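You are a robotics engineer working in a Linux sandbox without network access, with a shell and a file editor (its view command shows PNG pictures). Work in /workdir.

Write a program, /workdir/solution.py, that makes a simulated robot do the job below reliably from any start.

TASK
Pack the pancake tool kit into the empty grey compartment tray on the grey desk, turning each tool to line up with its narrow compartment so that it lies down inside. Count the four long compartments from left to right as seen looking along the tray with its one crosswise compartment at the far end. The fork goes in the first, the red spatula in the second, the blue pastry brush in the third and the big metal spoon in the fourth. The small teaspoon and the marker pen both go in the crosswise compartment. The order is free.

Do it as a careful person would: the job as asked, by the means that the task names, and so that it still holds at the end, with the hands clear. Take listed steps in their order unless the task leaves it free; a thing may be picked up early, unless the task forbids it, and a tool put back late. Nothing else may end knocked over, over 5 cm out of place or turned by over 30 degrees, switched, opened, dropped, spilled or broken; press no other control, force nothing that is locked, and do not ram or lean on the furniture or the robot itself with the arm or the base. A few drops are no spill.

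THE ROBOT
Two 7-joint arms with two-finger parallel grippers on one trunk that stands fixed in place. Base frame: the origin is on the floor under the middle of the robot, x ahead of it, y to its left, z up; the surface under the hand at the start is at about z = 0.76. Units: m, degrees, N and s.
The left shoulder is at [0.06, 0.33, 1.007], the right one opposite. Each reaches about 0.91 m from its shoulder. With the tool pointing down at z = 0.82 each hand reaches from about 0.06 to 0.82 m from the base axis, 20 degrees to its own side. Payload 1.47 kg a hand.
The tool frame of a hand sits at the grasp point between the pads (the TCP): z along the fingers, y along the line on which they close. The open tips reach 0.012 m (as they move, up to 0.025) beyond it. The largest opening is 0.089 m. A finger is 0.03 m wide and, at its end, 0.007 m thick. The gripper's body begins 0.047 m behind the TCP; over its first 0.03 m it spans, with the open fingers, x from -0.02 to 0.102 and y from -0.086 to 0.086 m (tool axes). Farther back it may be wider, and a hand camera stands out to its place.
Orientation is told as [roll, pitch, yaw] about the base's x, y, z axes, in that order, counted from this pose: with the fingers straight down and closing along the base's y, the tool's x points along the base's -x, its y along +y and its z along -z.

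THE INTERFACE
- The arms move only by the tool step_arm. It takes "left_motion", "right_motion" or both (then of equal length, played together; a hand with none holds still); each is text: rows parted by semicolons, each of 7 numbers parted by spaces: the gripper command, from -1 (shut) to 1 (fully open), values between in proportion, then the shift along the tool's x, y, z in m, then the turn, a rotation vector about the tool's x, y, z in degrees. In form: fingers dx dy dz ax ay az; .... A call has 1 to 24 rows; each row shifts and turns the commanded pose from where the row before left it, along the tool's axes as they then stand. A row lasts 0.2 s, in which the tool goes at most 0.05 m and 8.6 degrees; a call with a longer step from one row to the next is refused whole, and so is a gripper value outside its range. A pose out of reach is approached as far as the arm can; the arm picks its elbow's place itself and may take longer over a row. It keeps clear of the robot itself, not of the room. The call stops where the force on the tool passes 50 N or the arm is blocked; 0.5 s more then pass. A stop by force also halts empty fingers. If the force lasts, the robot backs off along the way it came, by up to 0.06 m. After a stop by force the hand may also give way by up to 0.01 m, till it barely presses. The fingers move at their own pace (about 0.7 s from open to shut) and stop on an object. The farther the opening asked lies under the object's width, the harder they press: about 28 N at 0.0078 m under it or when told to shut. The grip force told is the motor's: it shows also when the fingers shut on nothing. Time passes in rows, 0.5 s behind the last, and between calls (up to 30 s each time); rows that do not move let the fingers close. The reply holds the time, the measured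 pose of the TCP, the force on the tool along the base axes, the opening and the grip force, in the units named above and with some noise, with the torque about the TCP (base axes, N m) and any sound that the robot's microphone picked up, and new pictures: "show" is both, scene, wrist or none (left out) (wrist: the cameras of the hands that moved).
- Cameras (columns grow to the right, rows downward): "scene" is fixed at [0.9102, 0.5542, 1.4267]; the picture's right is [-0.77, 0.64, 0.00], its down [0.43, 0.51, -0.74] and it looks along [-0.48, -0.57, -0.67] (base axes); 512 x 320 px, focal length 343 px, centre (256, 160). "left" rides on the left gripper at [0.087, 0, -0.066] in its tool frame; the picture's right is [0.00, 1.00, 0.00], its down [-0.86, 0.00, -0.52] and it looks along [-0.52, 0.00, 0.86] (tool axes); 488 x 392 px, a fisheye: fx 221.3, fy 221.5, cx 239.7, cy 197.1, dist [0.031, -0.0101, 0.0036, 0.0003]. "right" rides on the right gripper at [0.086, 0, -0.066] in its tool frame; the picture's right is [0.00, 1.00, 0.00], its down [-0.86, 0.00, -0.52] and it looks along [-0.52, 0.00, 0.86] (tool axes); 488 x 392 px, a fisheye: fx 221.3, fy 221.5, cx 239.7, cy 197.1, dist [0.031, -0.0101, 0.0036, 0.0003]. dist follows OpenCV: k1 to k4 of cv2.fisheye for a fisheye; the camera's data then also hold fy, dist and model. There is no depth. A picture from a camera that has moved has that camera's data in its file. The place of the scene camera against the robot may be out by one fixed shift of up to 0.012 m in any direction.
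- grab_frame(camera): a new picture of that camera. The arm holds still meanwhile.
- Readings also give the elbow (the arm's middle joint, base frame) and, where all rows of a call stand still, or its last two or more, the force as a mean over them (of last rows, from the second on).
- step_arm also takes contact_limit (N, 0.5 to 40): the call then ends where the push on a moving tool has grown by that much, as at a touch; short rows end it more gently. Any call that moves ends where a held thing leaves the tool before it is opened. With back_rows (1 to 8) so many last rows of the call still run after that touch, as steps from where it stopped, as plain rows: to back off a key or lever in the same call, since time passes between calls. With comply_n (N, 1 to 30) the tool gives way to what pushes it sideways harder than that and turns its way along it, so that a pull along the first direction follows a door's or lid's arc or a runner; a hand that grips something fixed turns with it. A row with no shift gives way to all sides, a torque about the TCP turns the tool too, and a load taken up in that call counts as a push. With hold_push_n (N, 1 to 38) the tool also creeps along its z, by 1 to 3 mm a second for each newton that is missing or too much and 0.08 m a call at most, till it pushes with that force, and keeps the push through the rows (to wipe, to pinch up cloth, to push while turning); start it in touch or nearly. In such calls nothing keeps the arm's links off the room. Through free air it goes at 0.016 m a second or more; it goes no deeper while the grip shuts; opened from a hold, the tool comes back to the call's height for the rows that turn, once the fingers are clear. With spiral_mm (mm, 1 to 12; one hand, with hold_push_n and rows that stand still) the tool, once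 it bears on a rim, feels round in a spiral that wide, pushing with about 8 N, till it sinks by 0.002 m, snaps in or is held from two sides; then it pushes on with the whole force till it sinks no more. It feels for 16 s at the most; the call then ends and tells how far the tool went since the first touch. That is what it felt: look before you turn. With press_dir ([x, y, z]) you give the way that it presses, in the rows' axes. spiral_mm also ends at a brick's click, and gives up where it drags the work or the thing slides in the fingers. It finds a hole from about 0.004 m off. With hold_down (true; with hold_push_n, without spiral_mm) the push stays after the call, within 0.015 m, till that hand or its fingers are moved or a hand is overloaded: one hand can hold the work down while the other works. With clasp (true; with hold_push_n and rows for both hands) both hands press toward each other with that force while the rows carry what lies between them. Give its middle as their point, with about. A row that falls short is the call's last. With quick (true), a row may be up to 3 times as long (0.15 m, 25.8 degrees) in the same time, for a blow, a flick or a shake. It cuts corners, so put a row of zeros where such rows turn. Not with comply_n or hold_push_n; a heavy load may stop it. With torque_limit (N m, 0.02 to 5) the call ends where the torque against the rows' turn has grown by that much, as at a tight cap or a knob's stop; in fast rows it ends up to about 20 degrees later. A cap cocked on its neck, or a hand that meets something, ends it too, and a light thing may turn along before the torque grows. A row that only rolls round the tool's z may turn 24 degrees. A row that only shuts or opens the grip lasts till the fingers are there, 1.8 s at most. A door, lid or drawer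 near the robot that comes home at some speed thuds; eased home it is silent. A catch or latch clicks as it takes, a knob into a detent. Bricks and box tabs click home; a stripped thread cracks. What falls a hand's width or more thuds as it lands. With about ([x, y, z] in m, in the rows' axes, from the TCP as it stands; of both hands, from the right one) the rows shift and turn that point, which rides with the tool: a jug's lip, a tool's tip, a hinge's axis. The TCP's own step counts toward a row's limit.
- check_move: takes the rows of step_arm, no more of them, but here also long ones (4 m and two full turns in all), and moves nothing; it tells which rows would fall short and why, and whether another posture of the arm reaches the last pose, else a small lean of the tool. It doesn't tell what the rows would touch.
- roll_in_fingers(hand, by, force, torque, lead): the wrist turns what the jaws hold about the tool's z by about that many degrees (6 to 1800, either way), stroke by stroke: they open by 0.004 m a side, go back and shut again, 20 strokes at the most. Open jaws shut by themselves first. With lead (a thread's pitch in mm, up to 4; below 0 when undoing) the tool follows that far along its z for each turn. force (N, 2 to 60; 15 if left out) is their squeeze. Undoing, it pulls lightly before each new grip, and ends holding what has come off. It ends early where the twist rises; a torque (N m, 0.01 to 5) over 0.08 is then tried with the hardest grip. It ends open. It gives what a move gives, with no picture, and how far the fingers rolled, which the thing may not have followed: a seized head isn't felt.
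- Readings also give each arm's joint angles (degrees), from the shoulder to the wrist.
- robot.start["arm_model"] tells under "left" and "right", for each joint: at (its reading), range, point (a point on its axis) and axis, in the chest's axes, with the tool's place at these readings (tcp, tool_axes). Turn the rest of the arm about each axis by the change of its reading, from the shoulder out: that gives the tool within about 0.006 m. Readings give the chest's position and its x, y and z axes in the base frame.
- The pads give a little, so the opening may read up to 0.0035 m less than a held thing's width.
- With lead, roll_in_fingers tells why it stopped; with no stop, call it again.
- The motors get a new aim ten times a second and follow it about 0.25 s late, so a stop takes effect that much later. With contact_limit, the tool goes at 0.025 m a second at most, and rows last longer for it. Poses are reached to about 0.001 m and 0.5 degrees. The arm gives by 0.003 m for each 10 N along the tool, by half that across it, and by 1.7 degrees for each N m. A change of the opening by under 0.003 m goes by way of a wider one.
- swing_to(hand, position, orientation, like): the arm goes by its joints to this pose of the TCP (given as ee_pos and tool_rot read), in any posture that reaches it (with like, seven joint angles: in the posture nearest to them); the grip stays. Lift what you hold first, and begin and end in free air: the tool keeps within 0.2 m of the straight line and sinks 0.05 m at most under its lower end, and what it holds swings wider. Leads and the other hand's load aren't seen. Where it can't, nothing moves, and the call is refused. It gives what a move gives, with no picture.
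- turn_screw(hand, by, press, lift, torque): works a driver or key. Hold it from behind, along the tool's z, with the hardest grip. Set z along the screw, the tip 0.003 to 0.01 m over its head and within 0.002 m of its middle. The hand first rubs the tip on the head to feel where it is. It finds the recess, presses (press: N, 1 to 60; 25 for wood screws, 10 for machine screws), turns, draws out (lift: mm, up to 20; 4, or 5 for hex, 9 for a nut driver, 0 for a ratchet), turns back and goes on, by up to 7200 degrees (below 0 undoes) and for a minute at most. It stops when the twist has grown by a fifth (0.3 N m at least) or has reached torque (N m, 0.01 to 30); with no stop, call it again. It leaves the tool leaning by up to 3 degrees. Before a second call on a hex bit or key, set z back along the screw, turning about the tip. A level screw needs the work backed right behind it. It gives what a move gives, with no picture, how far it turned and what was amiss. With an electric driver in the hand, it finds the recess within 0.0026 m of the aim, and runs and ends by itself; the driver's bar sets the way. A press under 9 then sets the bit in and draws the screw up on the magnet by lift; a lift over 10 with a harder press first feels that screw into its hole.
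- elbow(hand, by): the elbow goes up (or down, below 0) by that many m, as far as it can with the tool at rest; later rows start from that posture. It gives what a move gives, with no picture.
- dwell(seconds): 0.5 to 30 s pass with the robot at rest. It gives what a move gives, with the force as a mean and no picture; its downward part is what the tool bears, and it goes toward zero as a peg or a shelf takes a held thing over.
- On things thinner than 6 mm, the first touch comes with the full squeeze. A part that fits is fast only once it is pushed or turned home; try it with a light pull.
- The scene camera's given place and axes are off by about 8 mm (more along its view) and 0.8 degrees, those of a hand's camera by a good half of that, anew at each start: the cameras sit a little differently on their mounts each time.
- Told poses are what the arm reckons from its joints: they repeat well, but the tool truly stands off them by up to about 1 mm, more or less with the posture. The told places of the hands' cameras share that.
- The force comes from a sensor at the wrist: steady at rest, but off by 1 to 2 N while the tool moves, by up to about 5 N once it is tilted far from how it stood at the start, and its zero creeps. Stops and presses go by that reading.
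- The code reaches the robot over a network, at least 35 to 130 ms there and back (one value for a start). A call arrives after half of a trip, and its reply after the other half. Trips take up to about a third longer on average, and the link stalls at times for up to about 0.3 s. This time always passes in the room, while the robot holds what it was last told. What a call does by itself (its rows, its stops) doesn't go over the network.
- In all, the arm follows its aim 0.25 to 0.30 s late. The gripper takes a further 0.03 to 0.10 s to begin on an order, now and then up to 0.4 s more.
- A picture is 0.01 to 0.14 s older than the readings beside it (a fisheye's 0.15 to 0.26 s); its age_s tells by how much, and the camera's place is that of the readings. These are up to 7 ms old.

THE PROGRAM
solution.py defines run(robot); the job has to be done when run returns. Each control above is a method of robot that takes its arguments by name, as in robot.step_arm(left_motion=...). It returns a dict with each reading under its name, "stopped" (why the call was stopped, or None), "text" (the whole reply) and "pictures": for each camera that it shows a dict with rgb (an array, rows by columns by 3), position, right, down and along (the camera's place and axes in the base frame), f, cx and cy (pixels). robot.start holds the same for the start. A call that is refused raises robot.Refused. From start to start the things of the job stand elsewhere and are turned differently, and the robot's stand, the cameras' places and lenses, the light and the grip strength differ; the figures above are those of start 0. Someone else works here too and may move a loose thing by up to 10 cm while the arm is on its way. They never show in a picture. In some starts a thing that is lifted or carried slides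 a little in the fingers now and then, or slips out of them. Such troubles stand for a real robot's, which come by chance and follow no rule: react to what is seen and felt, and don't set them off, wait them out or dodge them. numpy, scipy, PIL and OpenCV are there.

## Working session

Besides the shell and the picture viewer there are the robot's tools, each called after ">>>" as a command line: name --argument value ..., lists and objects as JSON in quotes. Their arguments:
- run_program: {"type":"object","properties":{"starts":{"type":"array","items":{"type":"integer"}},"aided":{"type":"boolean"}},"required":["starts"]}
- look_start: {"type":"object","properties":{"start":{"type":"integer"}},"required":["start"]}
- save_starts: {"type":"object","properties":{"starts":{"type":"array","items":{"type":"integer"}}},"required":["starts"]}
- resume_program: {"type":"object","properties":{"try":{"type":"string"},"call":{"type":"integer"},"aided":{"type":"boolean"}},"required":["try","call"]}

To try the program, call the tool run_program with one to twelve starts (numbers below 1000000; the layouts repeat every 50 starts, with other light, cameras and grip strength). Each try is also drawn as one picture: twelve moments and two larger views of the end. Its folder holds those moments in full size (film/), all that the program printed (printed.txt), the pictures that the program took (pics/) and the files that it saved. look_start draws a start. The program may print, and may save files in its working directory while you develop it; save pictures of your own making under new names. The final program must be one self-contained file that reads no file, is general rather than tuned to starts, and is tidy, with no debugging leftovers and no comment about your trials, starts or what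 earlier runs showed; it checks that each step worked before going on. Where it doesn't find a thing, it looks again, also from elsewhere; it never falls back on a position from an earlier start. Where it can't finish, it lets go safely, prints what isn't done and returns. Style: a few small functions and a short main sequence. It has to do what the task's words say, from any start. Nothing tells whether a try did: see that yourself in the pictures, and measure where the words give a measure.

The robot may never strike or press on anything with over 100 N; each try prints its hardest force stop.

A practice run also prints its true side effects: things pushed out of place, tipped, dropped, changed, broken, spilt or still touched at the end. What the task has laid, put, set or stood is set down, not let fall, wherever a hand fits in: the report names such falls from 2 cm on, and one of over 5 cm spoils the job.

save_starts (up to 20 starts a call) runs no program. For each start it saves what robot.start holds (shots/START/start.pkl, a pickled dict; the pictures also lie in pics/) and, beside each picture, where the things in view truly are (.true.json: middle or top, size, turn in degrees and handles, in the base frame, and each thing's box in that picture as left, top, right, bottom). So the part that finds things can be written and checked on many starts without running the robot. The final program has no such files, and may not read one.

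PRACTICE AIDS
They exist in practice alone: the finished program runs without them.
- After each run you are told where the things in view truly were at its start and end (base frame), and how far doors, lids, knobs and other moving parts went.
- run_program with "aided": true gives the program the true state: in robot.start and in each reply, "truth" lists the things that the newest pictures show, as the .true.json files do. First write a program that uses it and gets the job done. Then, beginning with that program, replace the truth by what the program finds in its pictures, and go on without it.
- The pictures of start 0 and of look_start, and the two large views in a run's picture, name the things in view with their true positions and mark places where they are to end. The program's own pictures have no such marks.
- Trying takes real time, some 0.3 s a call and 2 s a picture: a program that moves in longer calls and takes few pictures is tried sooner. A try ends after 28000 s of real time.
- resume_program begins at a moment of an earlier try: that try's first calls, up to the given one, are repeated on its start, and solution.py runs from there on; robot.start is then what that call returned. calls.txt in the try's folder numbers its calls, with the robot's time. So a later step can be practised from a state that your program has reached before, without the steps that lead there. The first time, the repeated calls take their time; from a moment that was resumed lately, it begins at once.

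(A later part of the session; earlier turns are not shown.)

```bash
cd /workdir; ls -la . dev runs; cat dev/p1_models.py
```

```text
.:
total 60
drwxr-xr-x  7 agent agent  4096 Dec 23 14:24 .
drwxr-xr-x 22 root  root   4096 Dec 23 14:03 ..
drwxr-xr-x  2 agent agent  4096 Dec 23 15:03 dev
drwxr-xr-x  2 agent agent  4096 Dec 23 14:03 pics
drwxr-xr-x 12 agent agent  4096 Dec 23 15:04 runs
drwxr-xr-x 52 agent agent  4096 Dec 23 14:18 shots
-rw-r--r--  1 agent agent 30829 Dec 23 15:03 solution.py
drwxr-xr-x  3 agent agent  4096 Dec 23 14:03 start0

dev:
total 116
drwxr-xr-x 2 agent agent  4096 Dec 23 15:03 .
drwxr-xr-x 7 agent agent  4096 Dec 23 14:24 ..
-rw-r--r-- 1 agent agent   361 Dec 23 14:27 cal0.py
-rw-r--r-- 1 agent agent  2600 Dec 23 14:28 cal1.py
-rw-r--r-- 1 agent agent  2684 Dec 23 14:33 cal2.py
-rw-r--r-- 1 agent agent   502 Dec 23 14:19 common.py
-rw-r--r-- 1 agent agent  1508 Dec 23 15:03 devlog.py
-rw-r--r-- 1 agent agent  1668 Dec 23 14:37 feat0.py
-rw-r--r-- 1 agent agent  1899 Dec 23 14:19 lay.py
-rw-r--r-- 1 agent agent  1728 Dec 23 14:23 motion0.py
-rw-r--r-- 1 agent agent  1534 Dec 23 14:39 off.py
-rw-r--r-- 1 agent agent  6800 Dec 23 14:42 p1_models.py
-rw-r--r-- 1 agent agent 12009 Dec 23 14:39 p2_vision.py
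-rw-r--r-- 1 agent agent  5637 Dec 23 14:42 p3_motion.py
-rw-r--r-- 1 agent agent  3646 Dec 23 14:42 p4_plan.py
-rw-r--r-- 1 agent agent  2737 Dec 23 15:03 p5_grip.py
-rw-r--r-- 1 agent agent  5334 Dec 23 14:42 p5_job0.py
-rw-r--r-- 1 agent agent  1254 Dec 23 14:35 reach.py
-rw-r--r-- 1 agent agent  1358 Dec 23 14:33 shape0.py
-rw-r--r-- 1 agent agent   590 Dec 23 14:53 show.py
-rw-r--r-- 1 agent agent   824 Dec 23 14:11 stats.py
-rw-r--r-- 1 agent agent   643 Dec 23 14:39 t1.py
-rw-r--r-- 1 agent agent   821 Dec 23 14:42 t2.py
-rw-r--r-- 1 agent agent  1138 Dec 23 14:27 vis0.py

runs:
total 48
drwxr-xr-x 12 agent agent 4096 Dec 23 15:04 .
drwxr-xr-x  7 agent agent 4096 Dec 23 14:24 ..
drwxr-xr-x  4 agent agent 4096 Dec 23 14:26 004_start0
drwxr-xr-x  4 agent agent 4096 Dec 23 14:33 005_start19
drwxr-xr-x  4 agent agent 4096 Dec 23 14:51 006_start0
drwxr-xr-x  4 agent agent 4096 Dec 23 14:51 006_start25
drwxr-xr-x  4 agent agent 4096 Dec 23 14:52 006_start3
drwxr-xr-x  4 agent agent 4096 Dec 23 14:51 006_start7
drwxr-xr-x  4 agent agent 4096 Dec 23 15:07 007_start17
drwxr-xr-x  4 agent agent 4096 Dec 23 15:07 007_start37
drwxr-xr-x  4 agent agent 4096 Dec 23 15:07 007_start4
drwxr-xr-x  4 agent agent 4096 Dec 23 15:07 007_start45
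"""Pack the six pancake tools into their compartments of the cutlery tray.

Poses are 4x4 matrices in the base frame. A tool's frame lies on the surface
under its middle, with x running from the handle to the head. The tray's frame
lies on the desk, with y pointing at the crosswise compartment.
"""
import itertools
from collections import Counter, namedtuple

import cv2
import numpy as np
from scipy import ndimage, optimize
from scipy.spatial.transform import Rotation

MM = 0.001
DESK = 0.76                                  # height of the desk top
FLOOR, DIVIDER, RIM = 0.004, 0.047, 0.05     # tray heights above the desk
TRAY_HALF = np.array([0.145, 0.18])
OPEN = 0.089                                 # widest opening of the fingers
TIP = 0.025                                  # finger tips beyond the TCP
RELEASE = 0.008                              # how far the fingers part to let go
CAMERA = np.array([0.087, 0, -0.066])        # a hand's camera in its tool frame
TRAVEL = 0.09                                # height of the finger tips on the way
CELL = 0.003                                 # grid pitch of the searches
DOWN = np.diag([-1.0, 1.0, -1.0, 1.0])       # a hand that points straight down


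# ------------------------------------------------------------------ geometry

def frame(xyz=(0, 0, 0), yaw=0.0, roll=0.0, pitch=0.0):
    """A pose at xyz, turned about its own z, x and y axes in that order."""
    pose = np.eye(4)
    pose[:3, :3] = Rotation.from_euler("ZXY", [yaw, roll, pitch], degrees=True).as_matrix()
    pose[:3, 3] = xyz
    return pose


def apply(pose, points):
    return np.asarray(points) @ pose[:3, :3].T + pose[:3, 3]


def within(pose, points):
    """Base-frame points in the pose's own frame."""
    return (np.asarray(points) - pose[:3, 3]) @ pose[:3, :3]


def bearing(vector):
    return np.degrees(np.arctan2(vector[1], vector[0]))


def ramp(value, zero, one):
    return np.clip((value - zero) / (one - zero), 0, 1)


# ---------------------------------------------------------------- the things

Part = namedtuple("Part", "colour inside around")
Slot = namedtuple("Slot", "x y yaw")         # middle of a compartment in the tray


class Tool:
    """A tool's shape, colours, places to grip it and compartment.

    outline: rows of (x, half width, height) in mm; colours: rows of (colour,
    from x, to x); grips: x of the grips, best first; berths: rows of (shift
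    along, shift across, turn) from the middle of the compartment, best first.
    """

    def __init__(self, name, outline, colours, grips, slot, berths):
        self.name, self.slot, self.berths = name, slot, berths
        self.outline = np.array(outline) * MM
        self.grips = np.array(grips) * MM
        self.end = self.outline[-1, 0]
        self.parts = [self.part(*row) for row in colours]
        x = np.linspace(-self.end, self.end, 40)
        self.edge = np.vstack([np.c_[x, side * self.half(x), self.height(x) + 5 * MM]
                               for side in (-1, 1)])

    def half(self, x):
        return np.interp(x, self.outline[:, 0], self.outline[:, 1])

    def height(self, x):
        return np.interp(x, self.outline[:, 0], self.outline[:, 2])

    def gap(self, x, y):
        """How far points lie outside the outline, seen from above."""
        return np.hypot(np.maximum(abs(y) - self.half(x), 0), np.maximum(abs(x) - self.end, 0))

    def part(self, colour, first, last):
        """Sample points on one stretch of the tool and in a band around it."""
        x = np.arange(first, last, 0.06) * MM
        y = (np.arange(len(x)) * 0.618034 % 1 - 0.5) * 0.075
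        points, gap = np.c_[x, y, self.height(x)], self.gap(x, y)
        near, far = (1 * MM, 9 * MM) if colour == "metal" else (0, 6 * MM)
        return Part(colour, points[gap <= near], points[(gap > near) & (gap < far)])


CROSSWISE = Slot(0, 0.138, 0)
ROOMY = [(0, 0, 0), (18, 0, 0), (-18, 0, 0)]
TOOLS = [
    Tool("red spatula",
         [(-133, 3, 8), (-130, 7.5, 8), (-124, 9.3, 8), (26, 7.3, 8), (29, 13, 7), (56, 25.5, 6),
          (126, 27, 5), (131, 20, 5), (133, 6, 5)],
         [("wood", -142, 26), ("red", 27, 142)], (0, -15, -30), Slot(-0.034, -0.033, 90), [(0, 0, 0)]),
    Tool("pastry brush",
         [(-103, 3, 7), (-100, 6.5, 7), (-94, 8.3, 7), (-40, 7.4, 7), (0, 8.3, 7), (43, 12.3, 7),
          (45, 17.5, 7), (103, 17.5, 7)],
         [("wood", -112, 43), ("blue", 44, 112)], (-12, -27, -42, -60), Slot(0.034, -0.033, 90), ROOMY),
    Tool("fork",
         [(-97.5, 2, 2), (-92, 5.3, 2), (13, 2.7, 11), (26, 8.5, 8), (42, 12, 4), (60, 12, 4),
          (80, 11.7, 11), (97.5, 11, 21)],
         [("metal", -107, 18), ("metal", 18, 107)], (-10, -25, -40), Slot(-0.102, -0.033, 90), ROOMY),
    Tool("big spoon",
         [(-94.5, 2, 2), (-88, 5.8, 2), (-26, 4.3, 8), (31, 2.8, 16), (39, 13, 14), (50, 18, 13),
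          (63, 19.5, 13), (78, 17, 13), (89, 11, 13), (94.5, 3, 13)],
         [("metal", -104, 30), ("metal", 30, 104)], (5, -10, -25, -40), Slot(0.102, -0.033, 90), ROOMY),
    Tool("teaspoon",
         [(-70, 2, 2), (-65, 4.8, 2), (-20, 3.6, 7), (24, 2.3, 12), (30, 9.5, 11), (38, 13.3, 10),
          (47, 14.4, 10), (58, 12.5, 10), (66, 8, 10), (70, 2.5, 10)],
         [("metal", -79, 23), ("metal", 23, 79)], (0, -12, -25), CROSSWISE, [(-52, -6, -5), (52, 6, -5)]),
    Tool("marker pen",
         [(-67.5, 7.5, 9), (-60, 8.5, 9), (19, 8.5, 9), (20, 9, 9), (63, 8.5, 9), (67.5, 6, 9)],
         [("white", -60, 19), ("black", 19, 76)], (0, 15, -15, 30, -30), CROSSWISE,
         [(52, 2, -5), (-52, -2, -5)]),
]

Walls = namedtuple("Walls", "points across half")


def tray_walls():
    """Points along the tops of the tray's walls, with the way across each and its half width."""
    lines = [((x, -0.168), (x, 0.103), DIVIDER, 1 * MM) for x in (-0.068, 0, 0.068)]
    lines += [((-0.134, 0.105), (0.134, 0.105), DIVIDER, 1 * MM)]
    lines += [((x, -0.172), (x, 0.172), RIM, 4 * MM) for x in (-0.1414, 0.1414)]
    lines += [((-0.137, y), (0.137, y), RIM, 4 * MM) for y in (-0.1767, 0.1767)]
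    rows = np.array([(x, y, height, a[0] == b[0], a[1] == b[1], 0, half)
                     for a, b, height, half in lines for x, y in np.linspace(a, b, 50)])
    return Walls(rows[:, :3], rows[:, 3:6], rows[:, 6])


WALLS = tray_walls()


def over_tray(tray, points, margin=0.0):
    return (abs(within(tray, points)[..., :2]) < TRAY_HALF + margin).all(-1)


def compartment(tool, tray):
    return tray @ frame((tool.slot.x, tool.slot.y, FLOOR), tool.slot.yaw)


def is_packed(tool, pose, tray):
    """Whether both ends of the tool lie down in its own compartment."""
    ends = within(compartment(tool, tray), apply(pose, [(-tool.end, 0, 0), (tool.end, 0, 0)]))
    return bool((abs(ends) < (0.145, 0.034, 0.022)).all())
```

```bash
cd /workdir; cat dev/p2_vision.py
```

```text
# -------------------------------------------------------------------- seeing

def colour_maps(rgb, pixels_per_m):
    """For each colour, how much each pixel looks like it, from 0 to 1."""
    grey = cv2.cvtColor(rgb, cv2.COLOR_RGB2GRAY)
    level = np.log(cv2.GaussianBlur(np.float32(grey), (0, 0), 0.6) + 8)
    fine, broad = (level - np.log(cv2.medianBlur(grey, int(span * pixels_per_m) | 1) + np.float32(8))
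                   for span in (0.014, 0.07))
    channels = np.log(cv2.GaussianBlur(np.float32(rgb), (0, 0), 0.7) + 8)
    tint = channels[..., ::2] - channels[..., 1:2]
    middle = np.s_[20:200, 100:390]
    red, blue = np.moveaxis(tint - np.median(tint[middle], axis=(0, 1)), 2, 0)
    grain = np.median(abs(fine[middle]))
    neutral = 1 - cv2.dilate(ramp(np.hypot(red, blue), 0.2, 0.35), np.ones((5, 5)))
    return {"red": ramp(red + 0.3 * blue, 0.3, 0.5),
            "wood": ramp(-blue, 0.1, 0.3) * ramp(red, 0, 0.1) * ramp(red, 0.65, 0.5),
            "blue": ramp(blue - red, 0.25, 0.5),
            "white": ramp(broad, 0.1, 0.35) * neutral,
            "black": ramp(-broad, 0.25, 0.55) * neutral,
            "metal": ramp(np.maximum(fine, -0.6 * fine), 0.015 + 2.5 * grain, 0.08 + 4 * grain) * neutral,
            "line": ramp(fine, 0.015 + 2 * grain, 0.06 + 4 * grain) * neutral,
            "level": level}


def lookup(image, pixels):
    return ndimage.map_coordinates(image, [pixels[..., 1], pixels[..., 0]], order=1)


def blot(mask, pixels):
    """Clear the convex hull of the pixels in the mask."""
    cv2.fillConvexPoly(mask, cv2.convexHull(np.int32(np.round(pixels))), 0)


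class View:
    """A picture from a hand's camera; its place is corrected by the arm's mount error."""

    def __init__(self, picture, arm):
        self.picture, self.arm = picture, arm
        self.axes = np.array([picture["right"], picture["down"], picture["along"]])
        rgb = np.ascontiguousarray(picture["rgb"], np.uint8)
        self.maps = colour_maps(rgb, picture["f"] / (picture["position"][2] - DESK))
        rows, columns = np.indices(rgb.shape[:2])
        self.clear = np.float32((np.hypot(columns - picture["cx"], rows - picture["cy"]) < 238)
                                & (rows < 300))
        for side in (-1, 1):
            finger = [(x, side * (arm.read("width") / 2 + out), z) for x in (-0.02, 0.024)
                      for out, z in ((-0.008, 0.032), (0.018, 0.032), (-0.008, -0.05), (0.07, -0.04))]
            blot(self.clear, self.pixels(apply(arm.pose, finger)))

    def pixels(self, points, mount=None):
        """Where base-frame points show in the fisheye picture."""
        mount, lens = self.arm.mount if mount is None else mount, self.picture
        rays = ((points - lens["position"]) @ self.axes.T - mount[:3]) @ cv2.Rodrigues(mount[3:])[0]
        aside = np.hypot(rays[..., 0], rays[..., 1]) + 1e-9
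        angle = np.arctan2(aside, rays[..., 2])
        scale = angle * np.polyval([*lens["dist"][::-1], 1], angle ** 2) / aside
        return rays[..., :2] * scale[..., None] * (lens["f"], lens["fy"]) + (lens["cx"], lens["cy"])

    def beside(self, tray):
        """Mask of the pixels that neither the hand nor the tray hides."""
        mask = self.clear.copy()
        blot(mask, self.pixels(apply(tray, np.vstack([WALLS.points * (1.04, 1.035, 1),
                                                      WALLS.points * (1, 1, 0)]))))
        return mask

    def between(self, tray):
        """Mask of the pixels that show neither the hand nor the bright tops of the tray's walls."""
        mask = self.clear.copy()
        corners = np.array([(-1, -1, 0), (-1, 1, 0), (1, 1, 0), (1, -1, 0)])
        size = np.where(WALLS.across > 0, WALLS.half[:, None] + 2 * MM, 5 * MM)
        for patch in self.pixels(apply(tray, WALLS.points[:, None] + corners * size[:, None])):
            blot(mask, patch)
        return mask


def plan_view(views, masks, height):
    """The views merged into top-down colour maps of the level plane at that height."""
    cameras = np.array([view.picture["position"] for view in views])
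    span = np.minimum(1.3 * (cameras[:, 2:] - DESK), 0.3)
    low, high = (cameras[:, :2] - span).min(0), (cameras[:, :2] + span).max(0)
    x, y = np.mgrid[low[0]:high[0]:CELL / 2, low[1]:high[1]:CELL / 2]
    grid = np.dstack([x, y, np.full(x.shape, height)])
    maps, total = dict.fromkeys(views[0].maps, 0), 0.02
    for view, mask, camera in zip(views, masks, cameras):
        pixels = view.pixels(grid)
        steepness = (camera[2] - height) / np.linalg.norm(grid - camera, axis=2)
        weight = lookup(mask, pixels) * steepness ** 4
        total = total + weight
        maps = {colour: maps[colour] + weight * lookup(view.maps[colour], pixels) for colour in maps}
    return grid[::2, ::2], {colour: cv2.pyrDown(np.float32(maps[colour] / total)) for colour in maps}


def scan(parts, grid, maps, step):
    """Slide and turn a template over a plan view; yields (score, x, y, yaw), best first."""
    reach = int(max(np.hypot(*part.around.T[:2]).max() for part in parts) / CELL) + 2
    best, best_yaw = np.zeros((2, *grid.shape[:2]))
    for yaw in range(0, 360, step):
        score = 1
        for part in parts:
            kernel = np.zeros((2 * reach + 1, 2 * reach + 1), np.float32)
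            for points, sign in ((part.inside, 1), (part.around, -1)):
                cells = np.round(apply(frame(yaw=yaw), points).T[:2] / CELL).astype(int) + reach
                np.add.at(kernel, tuple(cells), sign / len(points))
            match = cv2.filter2D(maps[part.colour], -1, kernel, borderType=cv2.BORDER_CONSTANT)
            score = score * np.sqrt(np.maximum(match, 0))
        best_yaw[score > best] = yaw
        best = np.maximum(best, score)
    peaks = (best == ndimage.maximum_filter(best, 11)) & (best > 0.01)
    return sorted(zip(best[peaks], *grid[peaks].T[:2], best_yaw[peaks]), reverse=True)


def wall_marks(view, tray, reach):
    """Find the wall tops within reach of where they are expected.

    Gives which wall points were found, their pixels, the picture's direction
    across the wall there, and the share of the visible points that was found.
    """
    along = WALLS.across[:, [1, 0, 2]]
    offsets = np.arange(-reach - 8 * MM, reach + 8 * MM, 0.25 * MM)
    cuts = WALLS.points[:, None] + offsets[:, None] * WALLS.across[:, None]
    profile = np.mean([lookup(view.maps["level"], view.pixels(apply(tray, cuts + shift * along[:, None])))
                       for shift in np.linspace(-3, 3, 5) * MM], axis=0)
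    soft = [ndimage.gaussian_filter1d(profile, sigma) for sigma in (4, 8, 14)]
    ridge = np.where(WALLS.half[:, None] > 2 * MM, soft[1] - soft[2], soft[0] - soft[1])
    ridge[:, abs(offsets) > reach] = 0
    offset = offsets[ridge.argmax(1)]
    marks = WALLS.points + offset[:, None] * WALLS.across
    pixels = view.pixels(apply(tray, marks))
    normal = (view.pixels(apply(tray, marks + MM * along)) - pixels)[:, ::-1] * (1, -1)
    rays = view.picture["position"] - apply(tray, marks)
    visible = (lookup(view.clear, pixels) > 0.99) & (rays[:, 2] > 0.5 * np.linalg.norm(rays, axis=1))
    found = visible & (ridge.max(1) > 0.008) & (abs(offset) < reach - 0.3 * MM)
    return found, pixels[found], normal[found] / np.linalg.norm(normal[found], axis=1)[:, None], visible


def fit_tray(views, tray, calibrate=False):
    """Refine the tray's pose, and if asked the camera's mount; None unless the walls are there."""
    arm = views[0].arm

    def moved(change):
        return tray @ frame((*change[:2], 0), np.degrees(change[2]))

    def errors(change):
        mount = change[3:] if calibrate else None
        misses = [((view.pixels(apply(moved(change), WALLS.points[found]), mount) - pixels) * normal).sum(1)
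                  for view, (found, pixels, normal, _) in zip(views, marks)]
        return np.concatenate([*misses, 30 * change])

    for reach in (0.014, 0.007, 0.003) + (0.002,) * calibrate:
        marks = [wall_marks(view, tray, reach) for view in views]
        guess = np.r_[0, 0, 0, arm.mount] if calibrate else np.zeros(3)
        change = optimize.least_squares(errors, guess, loss="soft_l1", f_scale=0.3).x
        tray = moved(change)
        if calibrate:
            arm.mount = change[3:]
    marks = [wall_marks(view, tray, 2 * MM) for view in views]
    found, visible = (np.sum([mark[k] for mark in marks], axis=0) @ WALLS.across[:, :2] for k in (0, 3))
    fit_tray.last = found, visible
    return tray if (found > 0.5 * visible + 5).all() else None


def find_tray(views, calibrate=False):
    parts = []
    for way in (0, 1):
        points, across = (rows[WALLS.across[:, way] > 0] for rows in WALLS[:2])
        parts.append(Part("line", np.vstack([points + k * MM * across for k in range(-4, 5)]),
                          np.vstack([points + k * MM * across for k in (-22, -18, -14, 14, 18, 22)])))
    grid, maps = plan_view(views, [view.clear for view in views], DESK + DIVIDER)
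    for _, x, y, yaw in scan(parts, grid, maps, 3)[:3]:
        tray = fit_tray(views, frame((x, y, DESK), yaw), calibrate)
        if tray is not None:
            return tray
    return None


def likeness(tool, pose, views, masks):
    """How much more each part's colour shows on the tool than around it, from 0 to 1."""
    contrasts = []
    for part in tool.parts:
        points, count = apply(pose, np.vstack(part[1:])), len(part.inside)
        colour = seen = 0
        for view, mask in zip(views, masks):
            pixels = view.pixels(points)
            weight = lookup(mask, pixels)
            colour, seen = colour + weight * lookup(view.maps[part.colour], pixels), seen + weight
        contrasts.append(colour[:count].sum() / max(seen[:count].sum(), 0.5 * count)
                         - colour[count:].sum() / max(seen[count:].sum(), 1))
    return np.prod(np.maximum(contrasts, 0.001)) ** (1 / len(contrasts))


def climb(merit, steps):
    """The nearby maximum of merit, searched from zero with these first steps, and its value."""
    simplex = np.vstack([np.zeros(len(steps)), np.eye(len(steps))])
    result = optimize.minimize(lambda change: -merit(change * steps), simplex[0], method="Nelder-Mead",
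                               options={"initial_simplex": simplex, "xatol": 0.03, "fatol": 0.001})
    return result.x * steps, -result.fun


def fit_tool(tool, pose, views, masks, flat):
    """Refine a tool's pose; unless it lies flat on the desk, its height and slope too."""
    def moved(x, y, yaw, z=0.0, pitch=0.0):
        return pose @ frame((x, y, z), yaw, pitch=pitch)

    steps = np.array([3 * MM, 2 * MM, 2] + ([] if flat else [8 * MM, 5]))
    change, score = climb(lambda change: likeness(tool, moved(*change), views, masks), steps)
    return score, moved(*change)


def find_tools(views, tray):
    """The poses of the tools that the views show, on the desk or in or on the tray."""
    beside, between = [view.beside(tray) for view in views], [view.between(tray) for view in views]
    guesses = []
    for level, masks in ((0, beside), (FLOOR, between), (DIVIDER, between)):
        grid, maps = plan_view(views, masks, DESK + level + 8 * MM)
        for tool in TOOLS:
            spots = [(x, y, yaw) for score, x, y, yaw in scan(tool.parts, grid, maps, 6) if score > 0.08
                     and over_tray(tray, (x, y, 0), 0.04 * (level > FLOOR)) == (level > 0)]
            guesses += [(*fit_tool(tool, frame((x, y, DESK + level), yaw), views, masks, level == 0), tool)
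                        for x, y, yaw in spots[:4]]
    found = {}
    find_tools.last = guesses
    for score, pose, tool in sorted(guesses, key=lambda guess: -guess[0]):
        body = apply(pose, np.vstack([part.inside for part in tool.parts]))
        taken = any(np.mean(other.gap(*within(place, body).T[:2]) < 4 * MM) > 0.4
                    for other, place in found.items())
        if score > 0.2 and tool not in found and not taken:
            found[tool] = pose
    return found
```

```bash
cd /workdir; cat dev/p3_motion.py dev/p4_plan.py
```

```text
# -------------------------------------------------------------------- moving

class Setback(Exception):
    """A step did not work; the job looks again and retries."""


def lean_and_yaw(pose):
    """A hand's orientation as its lean from the vertical (a rotation vector) and its yaw."""
    lean = Rotation.align_vectors([pose[:3, 2]], [(0, 0, -1)])[0]
    return np.r_[lean.as_rotvec(degrees=True)[:2], bearing(lean.inv().apply(-pose[:3, 0]))]


def hand_pose(xyz, angles):
    """The inverse of lean_and_yaw."""
    pose = frame(xyz, angles[2]) @ DOWN
    pose[:3, :3] = Rotation.from_rotvec([*angles[:2], 0], degrees=True).as_matrix() @ pose[:3, :3]
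    return pose


def raised(pose, by):
    return frame((0, 0, by)) @ pose


class Arm:
    def __init__(self, robot, side):
        self.robot, self.side, self.reply = robot, side, robot.start
        self.sign = 1 if side == "left" else -1
        self.shoulder = np.add(robot.start["chest position"], robot.start["arm_model"][side]["point"][0])
        self.mount = np.zeros(6)             # camera's shift and turn from its told place
        self.fingers = 1.0

    def read(self, name):
        return np.array(self.reply[f"{self.side}_{name}"])

    @property
    def pose(self):
        pose = frame(self.read("ee_pos"))
        pose[:3, :3] = Rotation.from_euler("xyz", self.read("tool_rot"), degrees=True).as_matrix()
        return pose @ DOWN

    def twist(self, pose):
        """How far the last joint is from the lower end of its turn, roughly."""
        return self.sign * (bearing(-pose[:3, 0]) - bearing(pose[:3, 3] - self.shoulder)) % 360

    def stretch(self, pose):
        """The least distance from the shoulder to the wrist with the hand at a pose."""
        x, y, z = within(pose, self.shoulder)
        return np.hypot(np.hypot(x, y) - 0.076, z + 0.247)

    def strain(self, pose):
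        """How awkward a pose is for the arm; infinite beyond its reach or the wrist's turn."""
        stretch, twist = self.stretch(pose), abs(self.twist(pose) - 180)
        if stretch > 0.641 or twist > 145:
            return np.inf
        return 600 * max(stretch - 0.63, 0) + 0.3 * max(twist - 100, 0)

    def play(self, rows, **options):
        """Run rows of shifts and turns; tells why they stopped early, if they did."""
        for first in range(0, len(rows), 24):
            text = "; ".join(" ".join(f"{value:.5f}" for value in (self.fingers, *row))
                             for row in rows[first:first + 24])
            self.reply = self.robot.step_arm(**{f"{self.side}_motion": text}, **options)
            if self.reply["stopped"]:
                return self.reply["stopped"]
        return None

    def move(self, *poses, step=0.04, **options):
        """Go through the poses in straight lines, never turning the wrist past its end, and settle."""
        last, rows = self.pose, []
        start = np.r_[last[:3, 3], lean_and_yaw(last)]
        turned = bearing(start[:3] - self.shoulder) + self.sign * (self.read("joint angles")[6] + 180)
        start[5] += 360 * round((turned - start[5]) / 360)
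        for pose in poses:
            end = np.r_[pose[:3, 3], lean_and_yaw(pose)]
            turned = bearing(end[:3] - self.shoulder) + self.sign * self.twist(pose)
            if pose[:3, 0] @ last[:3, 0] > 0.99 and np.hypot(*(end - start)[:2]) < 0.1:
                turned = start[5]
            end[5] += 360 * round((turned - end[5]) / 360)
            count = int(max(np.linalg.norm((end - start)[:3]) / step, np.linalg.norm((end - start)[3:]) / 7.5))
            for point in np.linspace(start, end, count + 2)[1:]:
                here = hand_pose(point[:3], point[3:])
                change = np.linalg.inv(last) @ here
                rows.append([*change[:3, 3], *Rotation.from_matrix(change[:3, :3]).as_rotvec(degrees=True)])
                last = here
            start = end
        return self.play(rows + [np.zeros(6)] * 2, **options)

    def above(self, pose):
        """The pose raised so that the finger tips are at the travelling height."""
        return raised(pose, max(DESK + TRAVEL - apply(pose, (0, 0, TIP))[2], 0))

    def travel(self, pose):
        """Rise, cross over and come down to a pose in free air."""
        route = [self.above(self.pose), self.above(pose), pose]
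        stopped = self.move(*(b for a, b in zip([self.pose] + route, route) if not np.allclose(a, b)))
        if stopped or np.abs(self.pose - pose).max() > 0.03:
            raise Setback(stopped or f"the {self.side} hand fell short of its goal")

    def set_opening(self, width):
        self.fingers = 2 * width / OPEN - 1
        self.play([np.zeros(6)])

    def park(self):
        pose = hand_pose((0.36, self.sign * 0.44, DESK + 0.27), (0, 0, self.sign * 200))
        if np.linalg.norm(self.pose[:3, 3] - pose[:3, 3]) > 0.02:
            self.travel(pose)

    def snap(self):
        return View(self.robot.grab_frame(camera=self.side)["pictures"][self.side], self)

    def look(self, spot, height, yaw):
        """Take a picture from over a spot, or from as near to that as the arm gets."""
        outward = np.r_[spot[:2] - self.shoulder[:2], 0]
        outward /= np.linalg.norm(outward)
        for short in np.arange(0, 0.6, 0.01):
            lean = np.cross(outward, (0, 0, 1)) * min(250 * short, 25)
            camera = np.r_[spot[:2], DESK + height] - max(short - 0.1, 0) * outward
            pose = hand_pose(camera, (*lean[:2], yaw)) @ frame(-CAMERA)
            if self.stretch(pose) < 0.63:
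                break
        self.fingers = 1.0
        self.travel(pose)
        return self.snap()


# ------------------------------------------------------------------ planning

Grip = namedtuple("Grip", "x turn pitch depth")
Plan = namedtuple("Plan", "cost arm opening pick place goal")


def clearance(hand, opening, obstacles):
    """Roughly the least distance from the hand to obstacle points; below zero if they meet."""
    x, y, z = within(hand, obstacles).T
    back = TIP - z
    thickness = np.interp(back, (0.008, 0.01, 0.039, 0.053, 0.063), (0.007, 0.013, 0.013, 0.027, 0.05))
    fingers = np.max([-back, abs(x) - 0.015, abs(y) - opening / 2 - thickness], axis=0)
    body = np.max([0.068 - back, abs(x - 0.038) - 0.066, abs(y) - 0.065], axis=0)
    housing = np.max([0.09 - back, abs(x - 0.025) - 0.085, abs(y) - 0.065], axis=0)
    return min(fingers.min(), body.min(), housing.min())


def gripping(tool, pose, grip, roll):
    """The hand's pose on a tool, rolled by some degrees about the tool's axis."""
    return (pose @ frame((grip.x, 0, tool.height(grip.x)), grip.turn, roll, grip.pitch)
            @ DOWN @ frame((0, 0, grip.depth - TIP)))


def picks(tool, pose, arms, obstacles):
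    """All the ways to pick a tool up, as (cost, arm, grip, opening, hand pose)."""
    for (rank, x), turn, pitch, roll, play in itertools.product(
            enumerate(tool.grips), (180, 0), range(-36, 37, 6), range(-15, 16, 5), (0.008, 0.005)):
        opening = 2 * (tool.half(x + np.array([-0.015, 0.015])).max() + play)
        down = frame(roll=roll, pitch=pitch)[2, :3]
        corner = abs(down[:2]) @ (0.015, opening / 2 + 0.007)
        grip = Grip(x, turn, pitch, min((tool.height(x) - 1 * MM - corner) / down[2], 0.011))
        if grip.depth + 0.009 * abs(down[0]) < 3.3 * MM:
            continue
        hand = gripping(tool, pose, grip, roll)
        able = [arm for arm in arms if arm.strain(hand) < np.inf]
        room = clearance(hand, opening, obstacles) if able else 0
        if room > 1 * MM:
            cost = (3 * rank + 4 * (turn == 0) + 0.5 * abs(pitch) + 1.5 * abs(roll)
                    + 2000 * (0.008 - play) + 3000 * max(0.005 - room, 0))
            yield from ((cost + arm.strain(hand) + 10 * arm.stretch(hand), arm, grip, opening, hand)
                        for arm in able)


def best_plan(tool, options, goals, obstacles):
    """The cheapest pick together with a way to lay the tool at one of the goals, or None."""
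    best = None
    for cost, arm, grip, opening, pick in sorted(options, key=lambda option: option[0]):
        if best and cost >= best.cost:
            break
        release = 2 * tool.half(grip.x) + RELEASE
        for (penalty, goal), roll in itertools.product(goals, (0, -8, 8, -15, 15)):
            place = gripping(tool, goal, grip, roll)
            total = (cost + penalty + arm.strain(place) + 1.5 * abs(roll)
                     + 0.01 * abs(arm.twist(place) - arm.twist(pick)))
            if total < (best.cost if best else np.inf) and clearance(place, release, obstacles) > 0:
                best = Plan(total, arm, opening, pick, place, goal)
    return best


def berths(tool, tray, others):
    """Poses for a tool in its compartment, either way round, each with a cost for crowding."""
    for rank, (along, across, turn) in enumerate(tool.berths):
        for flip in (0, 180):
            goal = compartment(tool, tray) @ frame((along * MM, across * MM, 0), turn + flip)
            x, y, z = within(goal, others).T
            crowded = np.any(tool.gap(x, y) < 1 * MM)
            head_inward = tool.slot is CROSSWISE and (along > 0) == (flip > 0)
            yield 0.5 * rank + 60 * crowded + 40 * head_inward * (tool.half(0.047) > 0.01), goal
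```

```bash
cd /workdir; cat dev/p5_job0.py dev/devlog.py dev/common.py dev/off.py dev/show.py dev/t1.py
```

```text
# dev: truth-driven job
import pickle, time
KEY={'red spatula':'silicone spatula','pastry brush':'pastry brush','fork':'fork','big spoon':'spoon','teaspoon':'teaspoon','marker pen':'marker pen'}
class Log:
    def __init__(s,robot):
        s.r=robot; s.start=robot.start; s.Refused=robot.Refused; s.T={}; s.D=[]; s.tag=''; s.last=robot.start; s.note(robot.start); s.held=None
    def note(s,r):
        for t in r.get('truth') or []:
            o=s.T.get(t['name'])
            if t['name']=='cutlery': continue
            if o and t['name']!=s.held and (np.linalg.norm(np.subtract(o['centre'],t['centre']))>.0025 or abs((o['yaw']-t['yaw']+180)%360-180)>2): print('   MOVED',s.last['time_s'],s.tag,t['name'],o['centre'],o['yaw'],'->',t['centre'],t['yaw'],t['tilt'],t['foot_top_z'])
            s.T[t['name']]=t
    def step_arm(s,**k):
        r=s.r.step_arm(**k); s.last=r; s.note(r)
        if r['stopped'] and 'changed by as much' not in r['stopped']: print('   STOP',r['time_s'],s.tag,r['stopped'])
        ex=[l for l in r['text'].split('\n') if not l.startswith(('time_s','left_','right_','chest','stopped')) and 'joints allow' not in l]
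        if ex: print('   TEXT',r['time_s'],ex)
        return r
    def grab_frame(s,camera):
        r=s.r.grab_frame(camera=camera); s.note(r)
        s.D.append((camera,{k:v for k,v in s.last.items() if k not in('pictures','truth')},r['pictures'][camera],s.tag,dict(s.T))); return r
def tpose(t): return frame((*t['centre'][:2],t['foot_top_z'][0]),t['yaw'])
SURVEY=[((0.30,0.17),0.34,40),((0.62,0.0),0.30,90),((0.80,0.17),0.34,180),((0.50,0.27),0.34,270)]
def run(robot):
    L=Log(robot); arms=[Arm(L,'left'),Arm(L,'right')]; t0=time.time()
    def use(a):
        for b in arms:
            if b is not a: b.park()
    def inhand(a,k,tag):
        t=L.T[k]; print(f'  {tag} t={a.reply["time_s"]} in hand',(within(a.pose,t['centre'])*1000).round(1),'tilt',t['tilt'],'z',t['foot_top_z'],'size',t['size'],'w',a.read('width'),a.read('grip_force'),'F',a.read('wrist_force'),a.read('moment'))
    try:
        for a in arms[::-1]:
            use(a); L.tag='survey'
            V=[a.look(np.array(s)*(1,a.sign),h,a.sign*y) for s,h,y in SURVEY]
            tray=find_tray(V,True); print(a.side,(a.mount*1000).round(1),fit_tray.last,tray[:2,3],bearing(tray[:3,0]),L.T['cutlery tray']['centre'],L.T['cutlery tray']['yaw'],a.reply['time_s'])
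        for tool in [TOOLS[i] for i in (0,1,5,2,4,3)]:
          k=KEY[tool.name]
          for attempt in range(3):
           try:
            L.held=None
            def plan():
                pose=tpose(L.T[k]); tray=tpose(L.T['cutlery tray'])
                others=np.vstack([apply(tpose(L.T[KEY[o.name]]),o.edge) for o in TOOLS if o is not tool])
                walls=apply(tray,np.vstack([WALLS.points+s*WALLS.across*WALLS.half[:,None] for s in (-1,1)]))
                return pose,best_plan(tool,picks(tool,pose,arms,np.vstack([walls,others])),list(berths(tool,tray,others)),walls)
            pose,p=plan()
            if p is None: print(tool.name,'NO PLAN'); break
            a=p.arm; use(a); L.tag='close '+k
            yaw=lean_and_yaw(p.pick)[2]
            for s in (-1,1): a.look(apply(frame(pose[:3,3],yaw),(-tool.end+.05,.035*s,0)),0.21+pose[2,3]-DESK,yaw)
            pose,p=plan()
            if p is None: print(tool.name,'NO PLAN'); break
            a=p.arm; use(a)
            print(tool.name,a.side,'cost',round(p.cost,1),'pick',lean_and_yaw(p.pick).round(),'place',lean_and_yaw(p.place).round(),'open',round(p.opening,4),'x',within(pose,apply(p.pick,(0,0,.02))).round(3))
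            a.fingers=2*p.opening/OPEN-1
            a.travel(raised(p.pick,.055)); L.tag='pre '+k; a.snap()
            st=a.move(p.pick,step=.005,contact_limit=3); print('  down',bool(st),(within(p.pick,a.pose[:3,3])*1000).round(1),a.read('joint angles'))
            a.set_opening(0); L.held=k; L.tag='grip '+k; a.snap(); inhand(a,k,'grip')
            a.move(raised(a.pose,.02),step=.01)
            a.travel(raised(p.place,.065)); L.tag='hover '+k; v=a.snap(); inhand(a,k,'hover')
            tr=fit_tray([v],tpose(L.T['cutlery tray'])); print('  tray',None if tr is None else (within(tpose(L.T['cutlery tray']),tr[:3,3])*1000).round(1),fit_tray.last)
            goal=min((g for c,g in berths(tool,tpose(L.T['cutlery tray']),np.zeros((1,3)))),key=lambda g:abs(g-p.goal).max())
            place=frame((*(goal[:2,3]-L.T[k]['centre'][:2]),0))@p.place
            a.move(raised(place,.06))
            st=a.move(raised(place,-.001),step=.005,contact_limit=2.5); print('  down',bool(st),(within(place,a.pose[:3,3])*1000).round(1),a.read('joint angles'))
            L.tag='low '+k; a.snap(); inhand(a,k,'low')
            a.set_opening(a.read('width')+RELEASE+.002)
            a.move(a.above(a.pose),step=.02); L.tag='check '+k
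            yaw=lean_and_yaw(p.place)[2]; a.look(apply(frame(goal[:3,3],yaw),(-tool.end+.05,0,0)),0.21,yaw)
            t=L.T[k];print('  END',(within(goal,t['centre'])*1000).round(1),t['yaw'],t['tilt'],t['foot_top_z'],a.reply['time_s'],round(time.time()-t0))
            break
           except Setback as e:
            print('SETBACK',e,a.pose[:3,3],a.read('width')); L.tag='setback '+k; a.fingers=1; a.move(raised(a.pose,.08)); a.snap(); print(L.T[k])
    finally:
        pickle.dump(L.D,open('log.pkl','wb'))
# dev: truth-driven job
import pickle, time
KEY={'red spatula':'silicone spatula','pastry brush':'pastry brush','fork':'fork','big spoon':'spoon','teaspoon':'teaspoon','marker pen':'marker pen'}
class Log:
    def __init__(s,robot):
        s.r=robot; s.start=robot.start; s.Refused=robot.Refused; s.T={}; s.D=[]; s.tag=''; s.last=robot.start; s.note(robot.start); s.held=None
    def note(s,r):
        for t in r.get('truth') or []:
            o=s.T.get(t['name'])
            if t['name']=='cutlery': continue
            if o and t['name']!=s.held and (np.linalg.norm(np.subtract(o['centre'],t['centre']))>.0025 or abs((o['yaw']-t['yaw']+180)%360-180)>2): print('   MOVED',s.last['time_s'],s.tag,t['name'],o['centre'],o['yaw'],'->',t['centre'],t['yaw'],t['tilt'],t['foot_top_z'])
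            s.T[t['name']]=t
    def step_arm(s,**k):
        r=s.r.step_arm(**k); s.last=r; s.note(r)
        if r['stopped'] and 'changed by as much' not in r['stopped']: print('   STOP',r['time_s'],s.tag,r['stopped'])
        ex=[l for l in r['text'].split('\n') if not l.startswith(('time_s','left_','right_','chest','stopped')) and 'joints allow' not in l]
        if ex: print('   TEXT',r['time_s'],ex)
        return r
    def grab_frame(s,camera):
        r=s.r.grab_frame(camera=camera); s.note(r)
        s.D.append((camera,{k:v for k,v in s.last.items() if k not in('pictures','truth')},r['pictures'][camera],s.tag,dict(s.T))); return r
def tpose(t): return frame((*t['centre'][:2],t['foot_top_z'][0]),t['yaw'])
import json,pickle,os,numpy as np
NAMES={'fork':'fork','spoon':'spoon','teaspoon':'teaspoon','silicone spatula':'spatula','pastry brush':'brush','marker pen':'pen','cutlery tray':'tray'}
def truth(n):
    T={}
    for c in ('scene','left','right'):
        for t in json.load(open(f'/workdir/shots/{n}/pics/000_{c}.true.json'))['things']:
            if t['name']!='cutlery': T[NAMES.get(t['name'],t['name'])]=t
    return T
def start(n): return pickle.load(open(f'/workdir/shots/{n}/start.pkl','rb'))
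import sys,time; sys.path.insert(0,'/workdir/dev')
from common import *
exec(open('/workdir/dev/p1_models.py').read()+open('/workdir/dev/p2_vision.py').read())
np.set_printoptions(precision=1,suppress=True,linewidth=170)
KEY={'red spatula':'spatula','pastry brush':'brush','fork':'fork','big spoon':'spoon','teaspoon':'teaspoon','marker pen':'pen'}
class FakeArm:
    def __init__(s,side): s.side=side; s.mount=np.zeros(6)
    def set(s,r): s.reply=r; return s
    def read(s,k): return s.reply[s.side+'_'+k]
    @property
    def pose(s):
        p=frame(s.read('ee_pos')); p[:3,:3]=Rotation.from_euler('xyz',s.read('tool_rot'),degrees=True).as_matrix(); return p@DOWN
def tpose(t): return frame((*t['centre'][:2],t['foot_top_z'][0]),t['yaw'])
def err(p,t):
    if p is None: return None
    return np.r_[within(tpose(t),p[:3,3])*1000,(bearing(p[:3,0])-t['yaw']+180)%360-180]
def report(found,T):
    o=''
    for tool in TOOLS:
        k=KEY[tool.name]
        if k not in T: 
            if tool in found: o+=f' {k} ???'
            continue
        G=[g for g in find_tools.last if g[2] is tool]
        good=lambda g:np.linalg.norm(err(g[1],T[k])[:2])<15 and abs(err(g[1],T[k])[3])<10
        a=max([g[0] for g in G if good(g)],default=0);b=max([g[0] for g in G if not good(g)],default=0)
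        e=err(found.get(tool),T[k])
        if e is None and max(a,b)<.15: continue
        o+=f" {k} {a:.2f}/{b:.2f} "+('-' if e is None else ' '.join(f'{v:.0f}' for v in e)+(' BAD' if not good((0,found[tool])) else ''))+' |'
    return o
import sys,pickle,cv2,numpy as np,re
ims=[]
for spec in sys.argv[1:]:
    run,pat=spec.split(':')
    D=pickle.load(open(f'/workdir/runs/{run}/log.pkl','rb'))
    for i,d in enumerate(D):
        if re.search(pat,f'#{i} {d[3]}'):
            im=d[2]['rgb'][:300,:,::-1]; im=np.clip(im*(125/np.median(im[20:200,100:390])),0,255).astype(np.uint8).copy(); cv2.putText(im,f'{run[4:]} #{i} {d[3]}',(5,292),0,.5,(0,255,255)); ims.append(im)
n=4 if len(ims)>6 else 3
while len(ims)%n: ims.append(ims[0]*0)
cv2.imwrite('/tmp/m0.png',np.vstack([np.hstack(ims[i:i+n]) for i in range(0,len(ims),n)]))
from off import *
D=pickle.load(open('runs/005_start19/explore1.pkl','rb'));T=truth(19)
for side in ('right','left'):
    A=FakeArm(side); t=time.time()
    V=[View(d[2]['pictures'][side],A.set(d[1])) for d in D if d[0]==side and d[3]=='tray'][:4]
    tray=find_tray(V,True); print(side,err(tray,T['tray']),A.mount*1000,fit_tray.last,time.time()-t)
    t=time.time();print(report(find_tools(V,tray),T),time.time()-t)
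    for n in sorted(set(d[3] for d in D if d[0]==side)-{'tray','hand'}):
        V=[View(d[2]['pictures'][side],A.set(d[1])) for d in D if d[3]==n][:2]
        t=time.time();print(n,report(find_tools(V,tray),T),time.time()-t)
```

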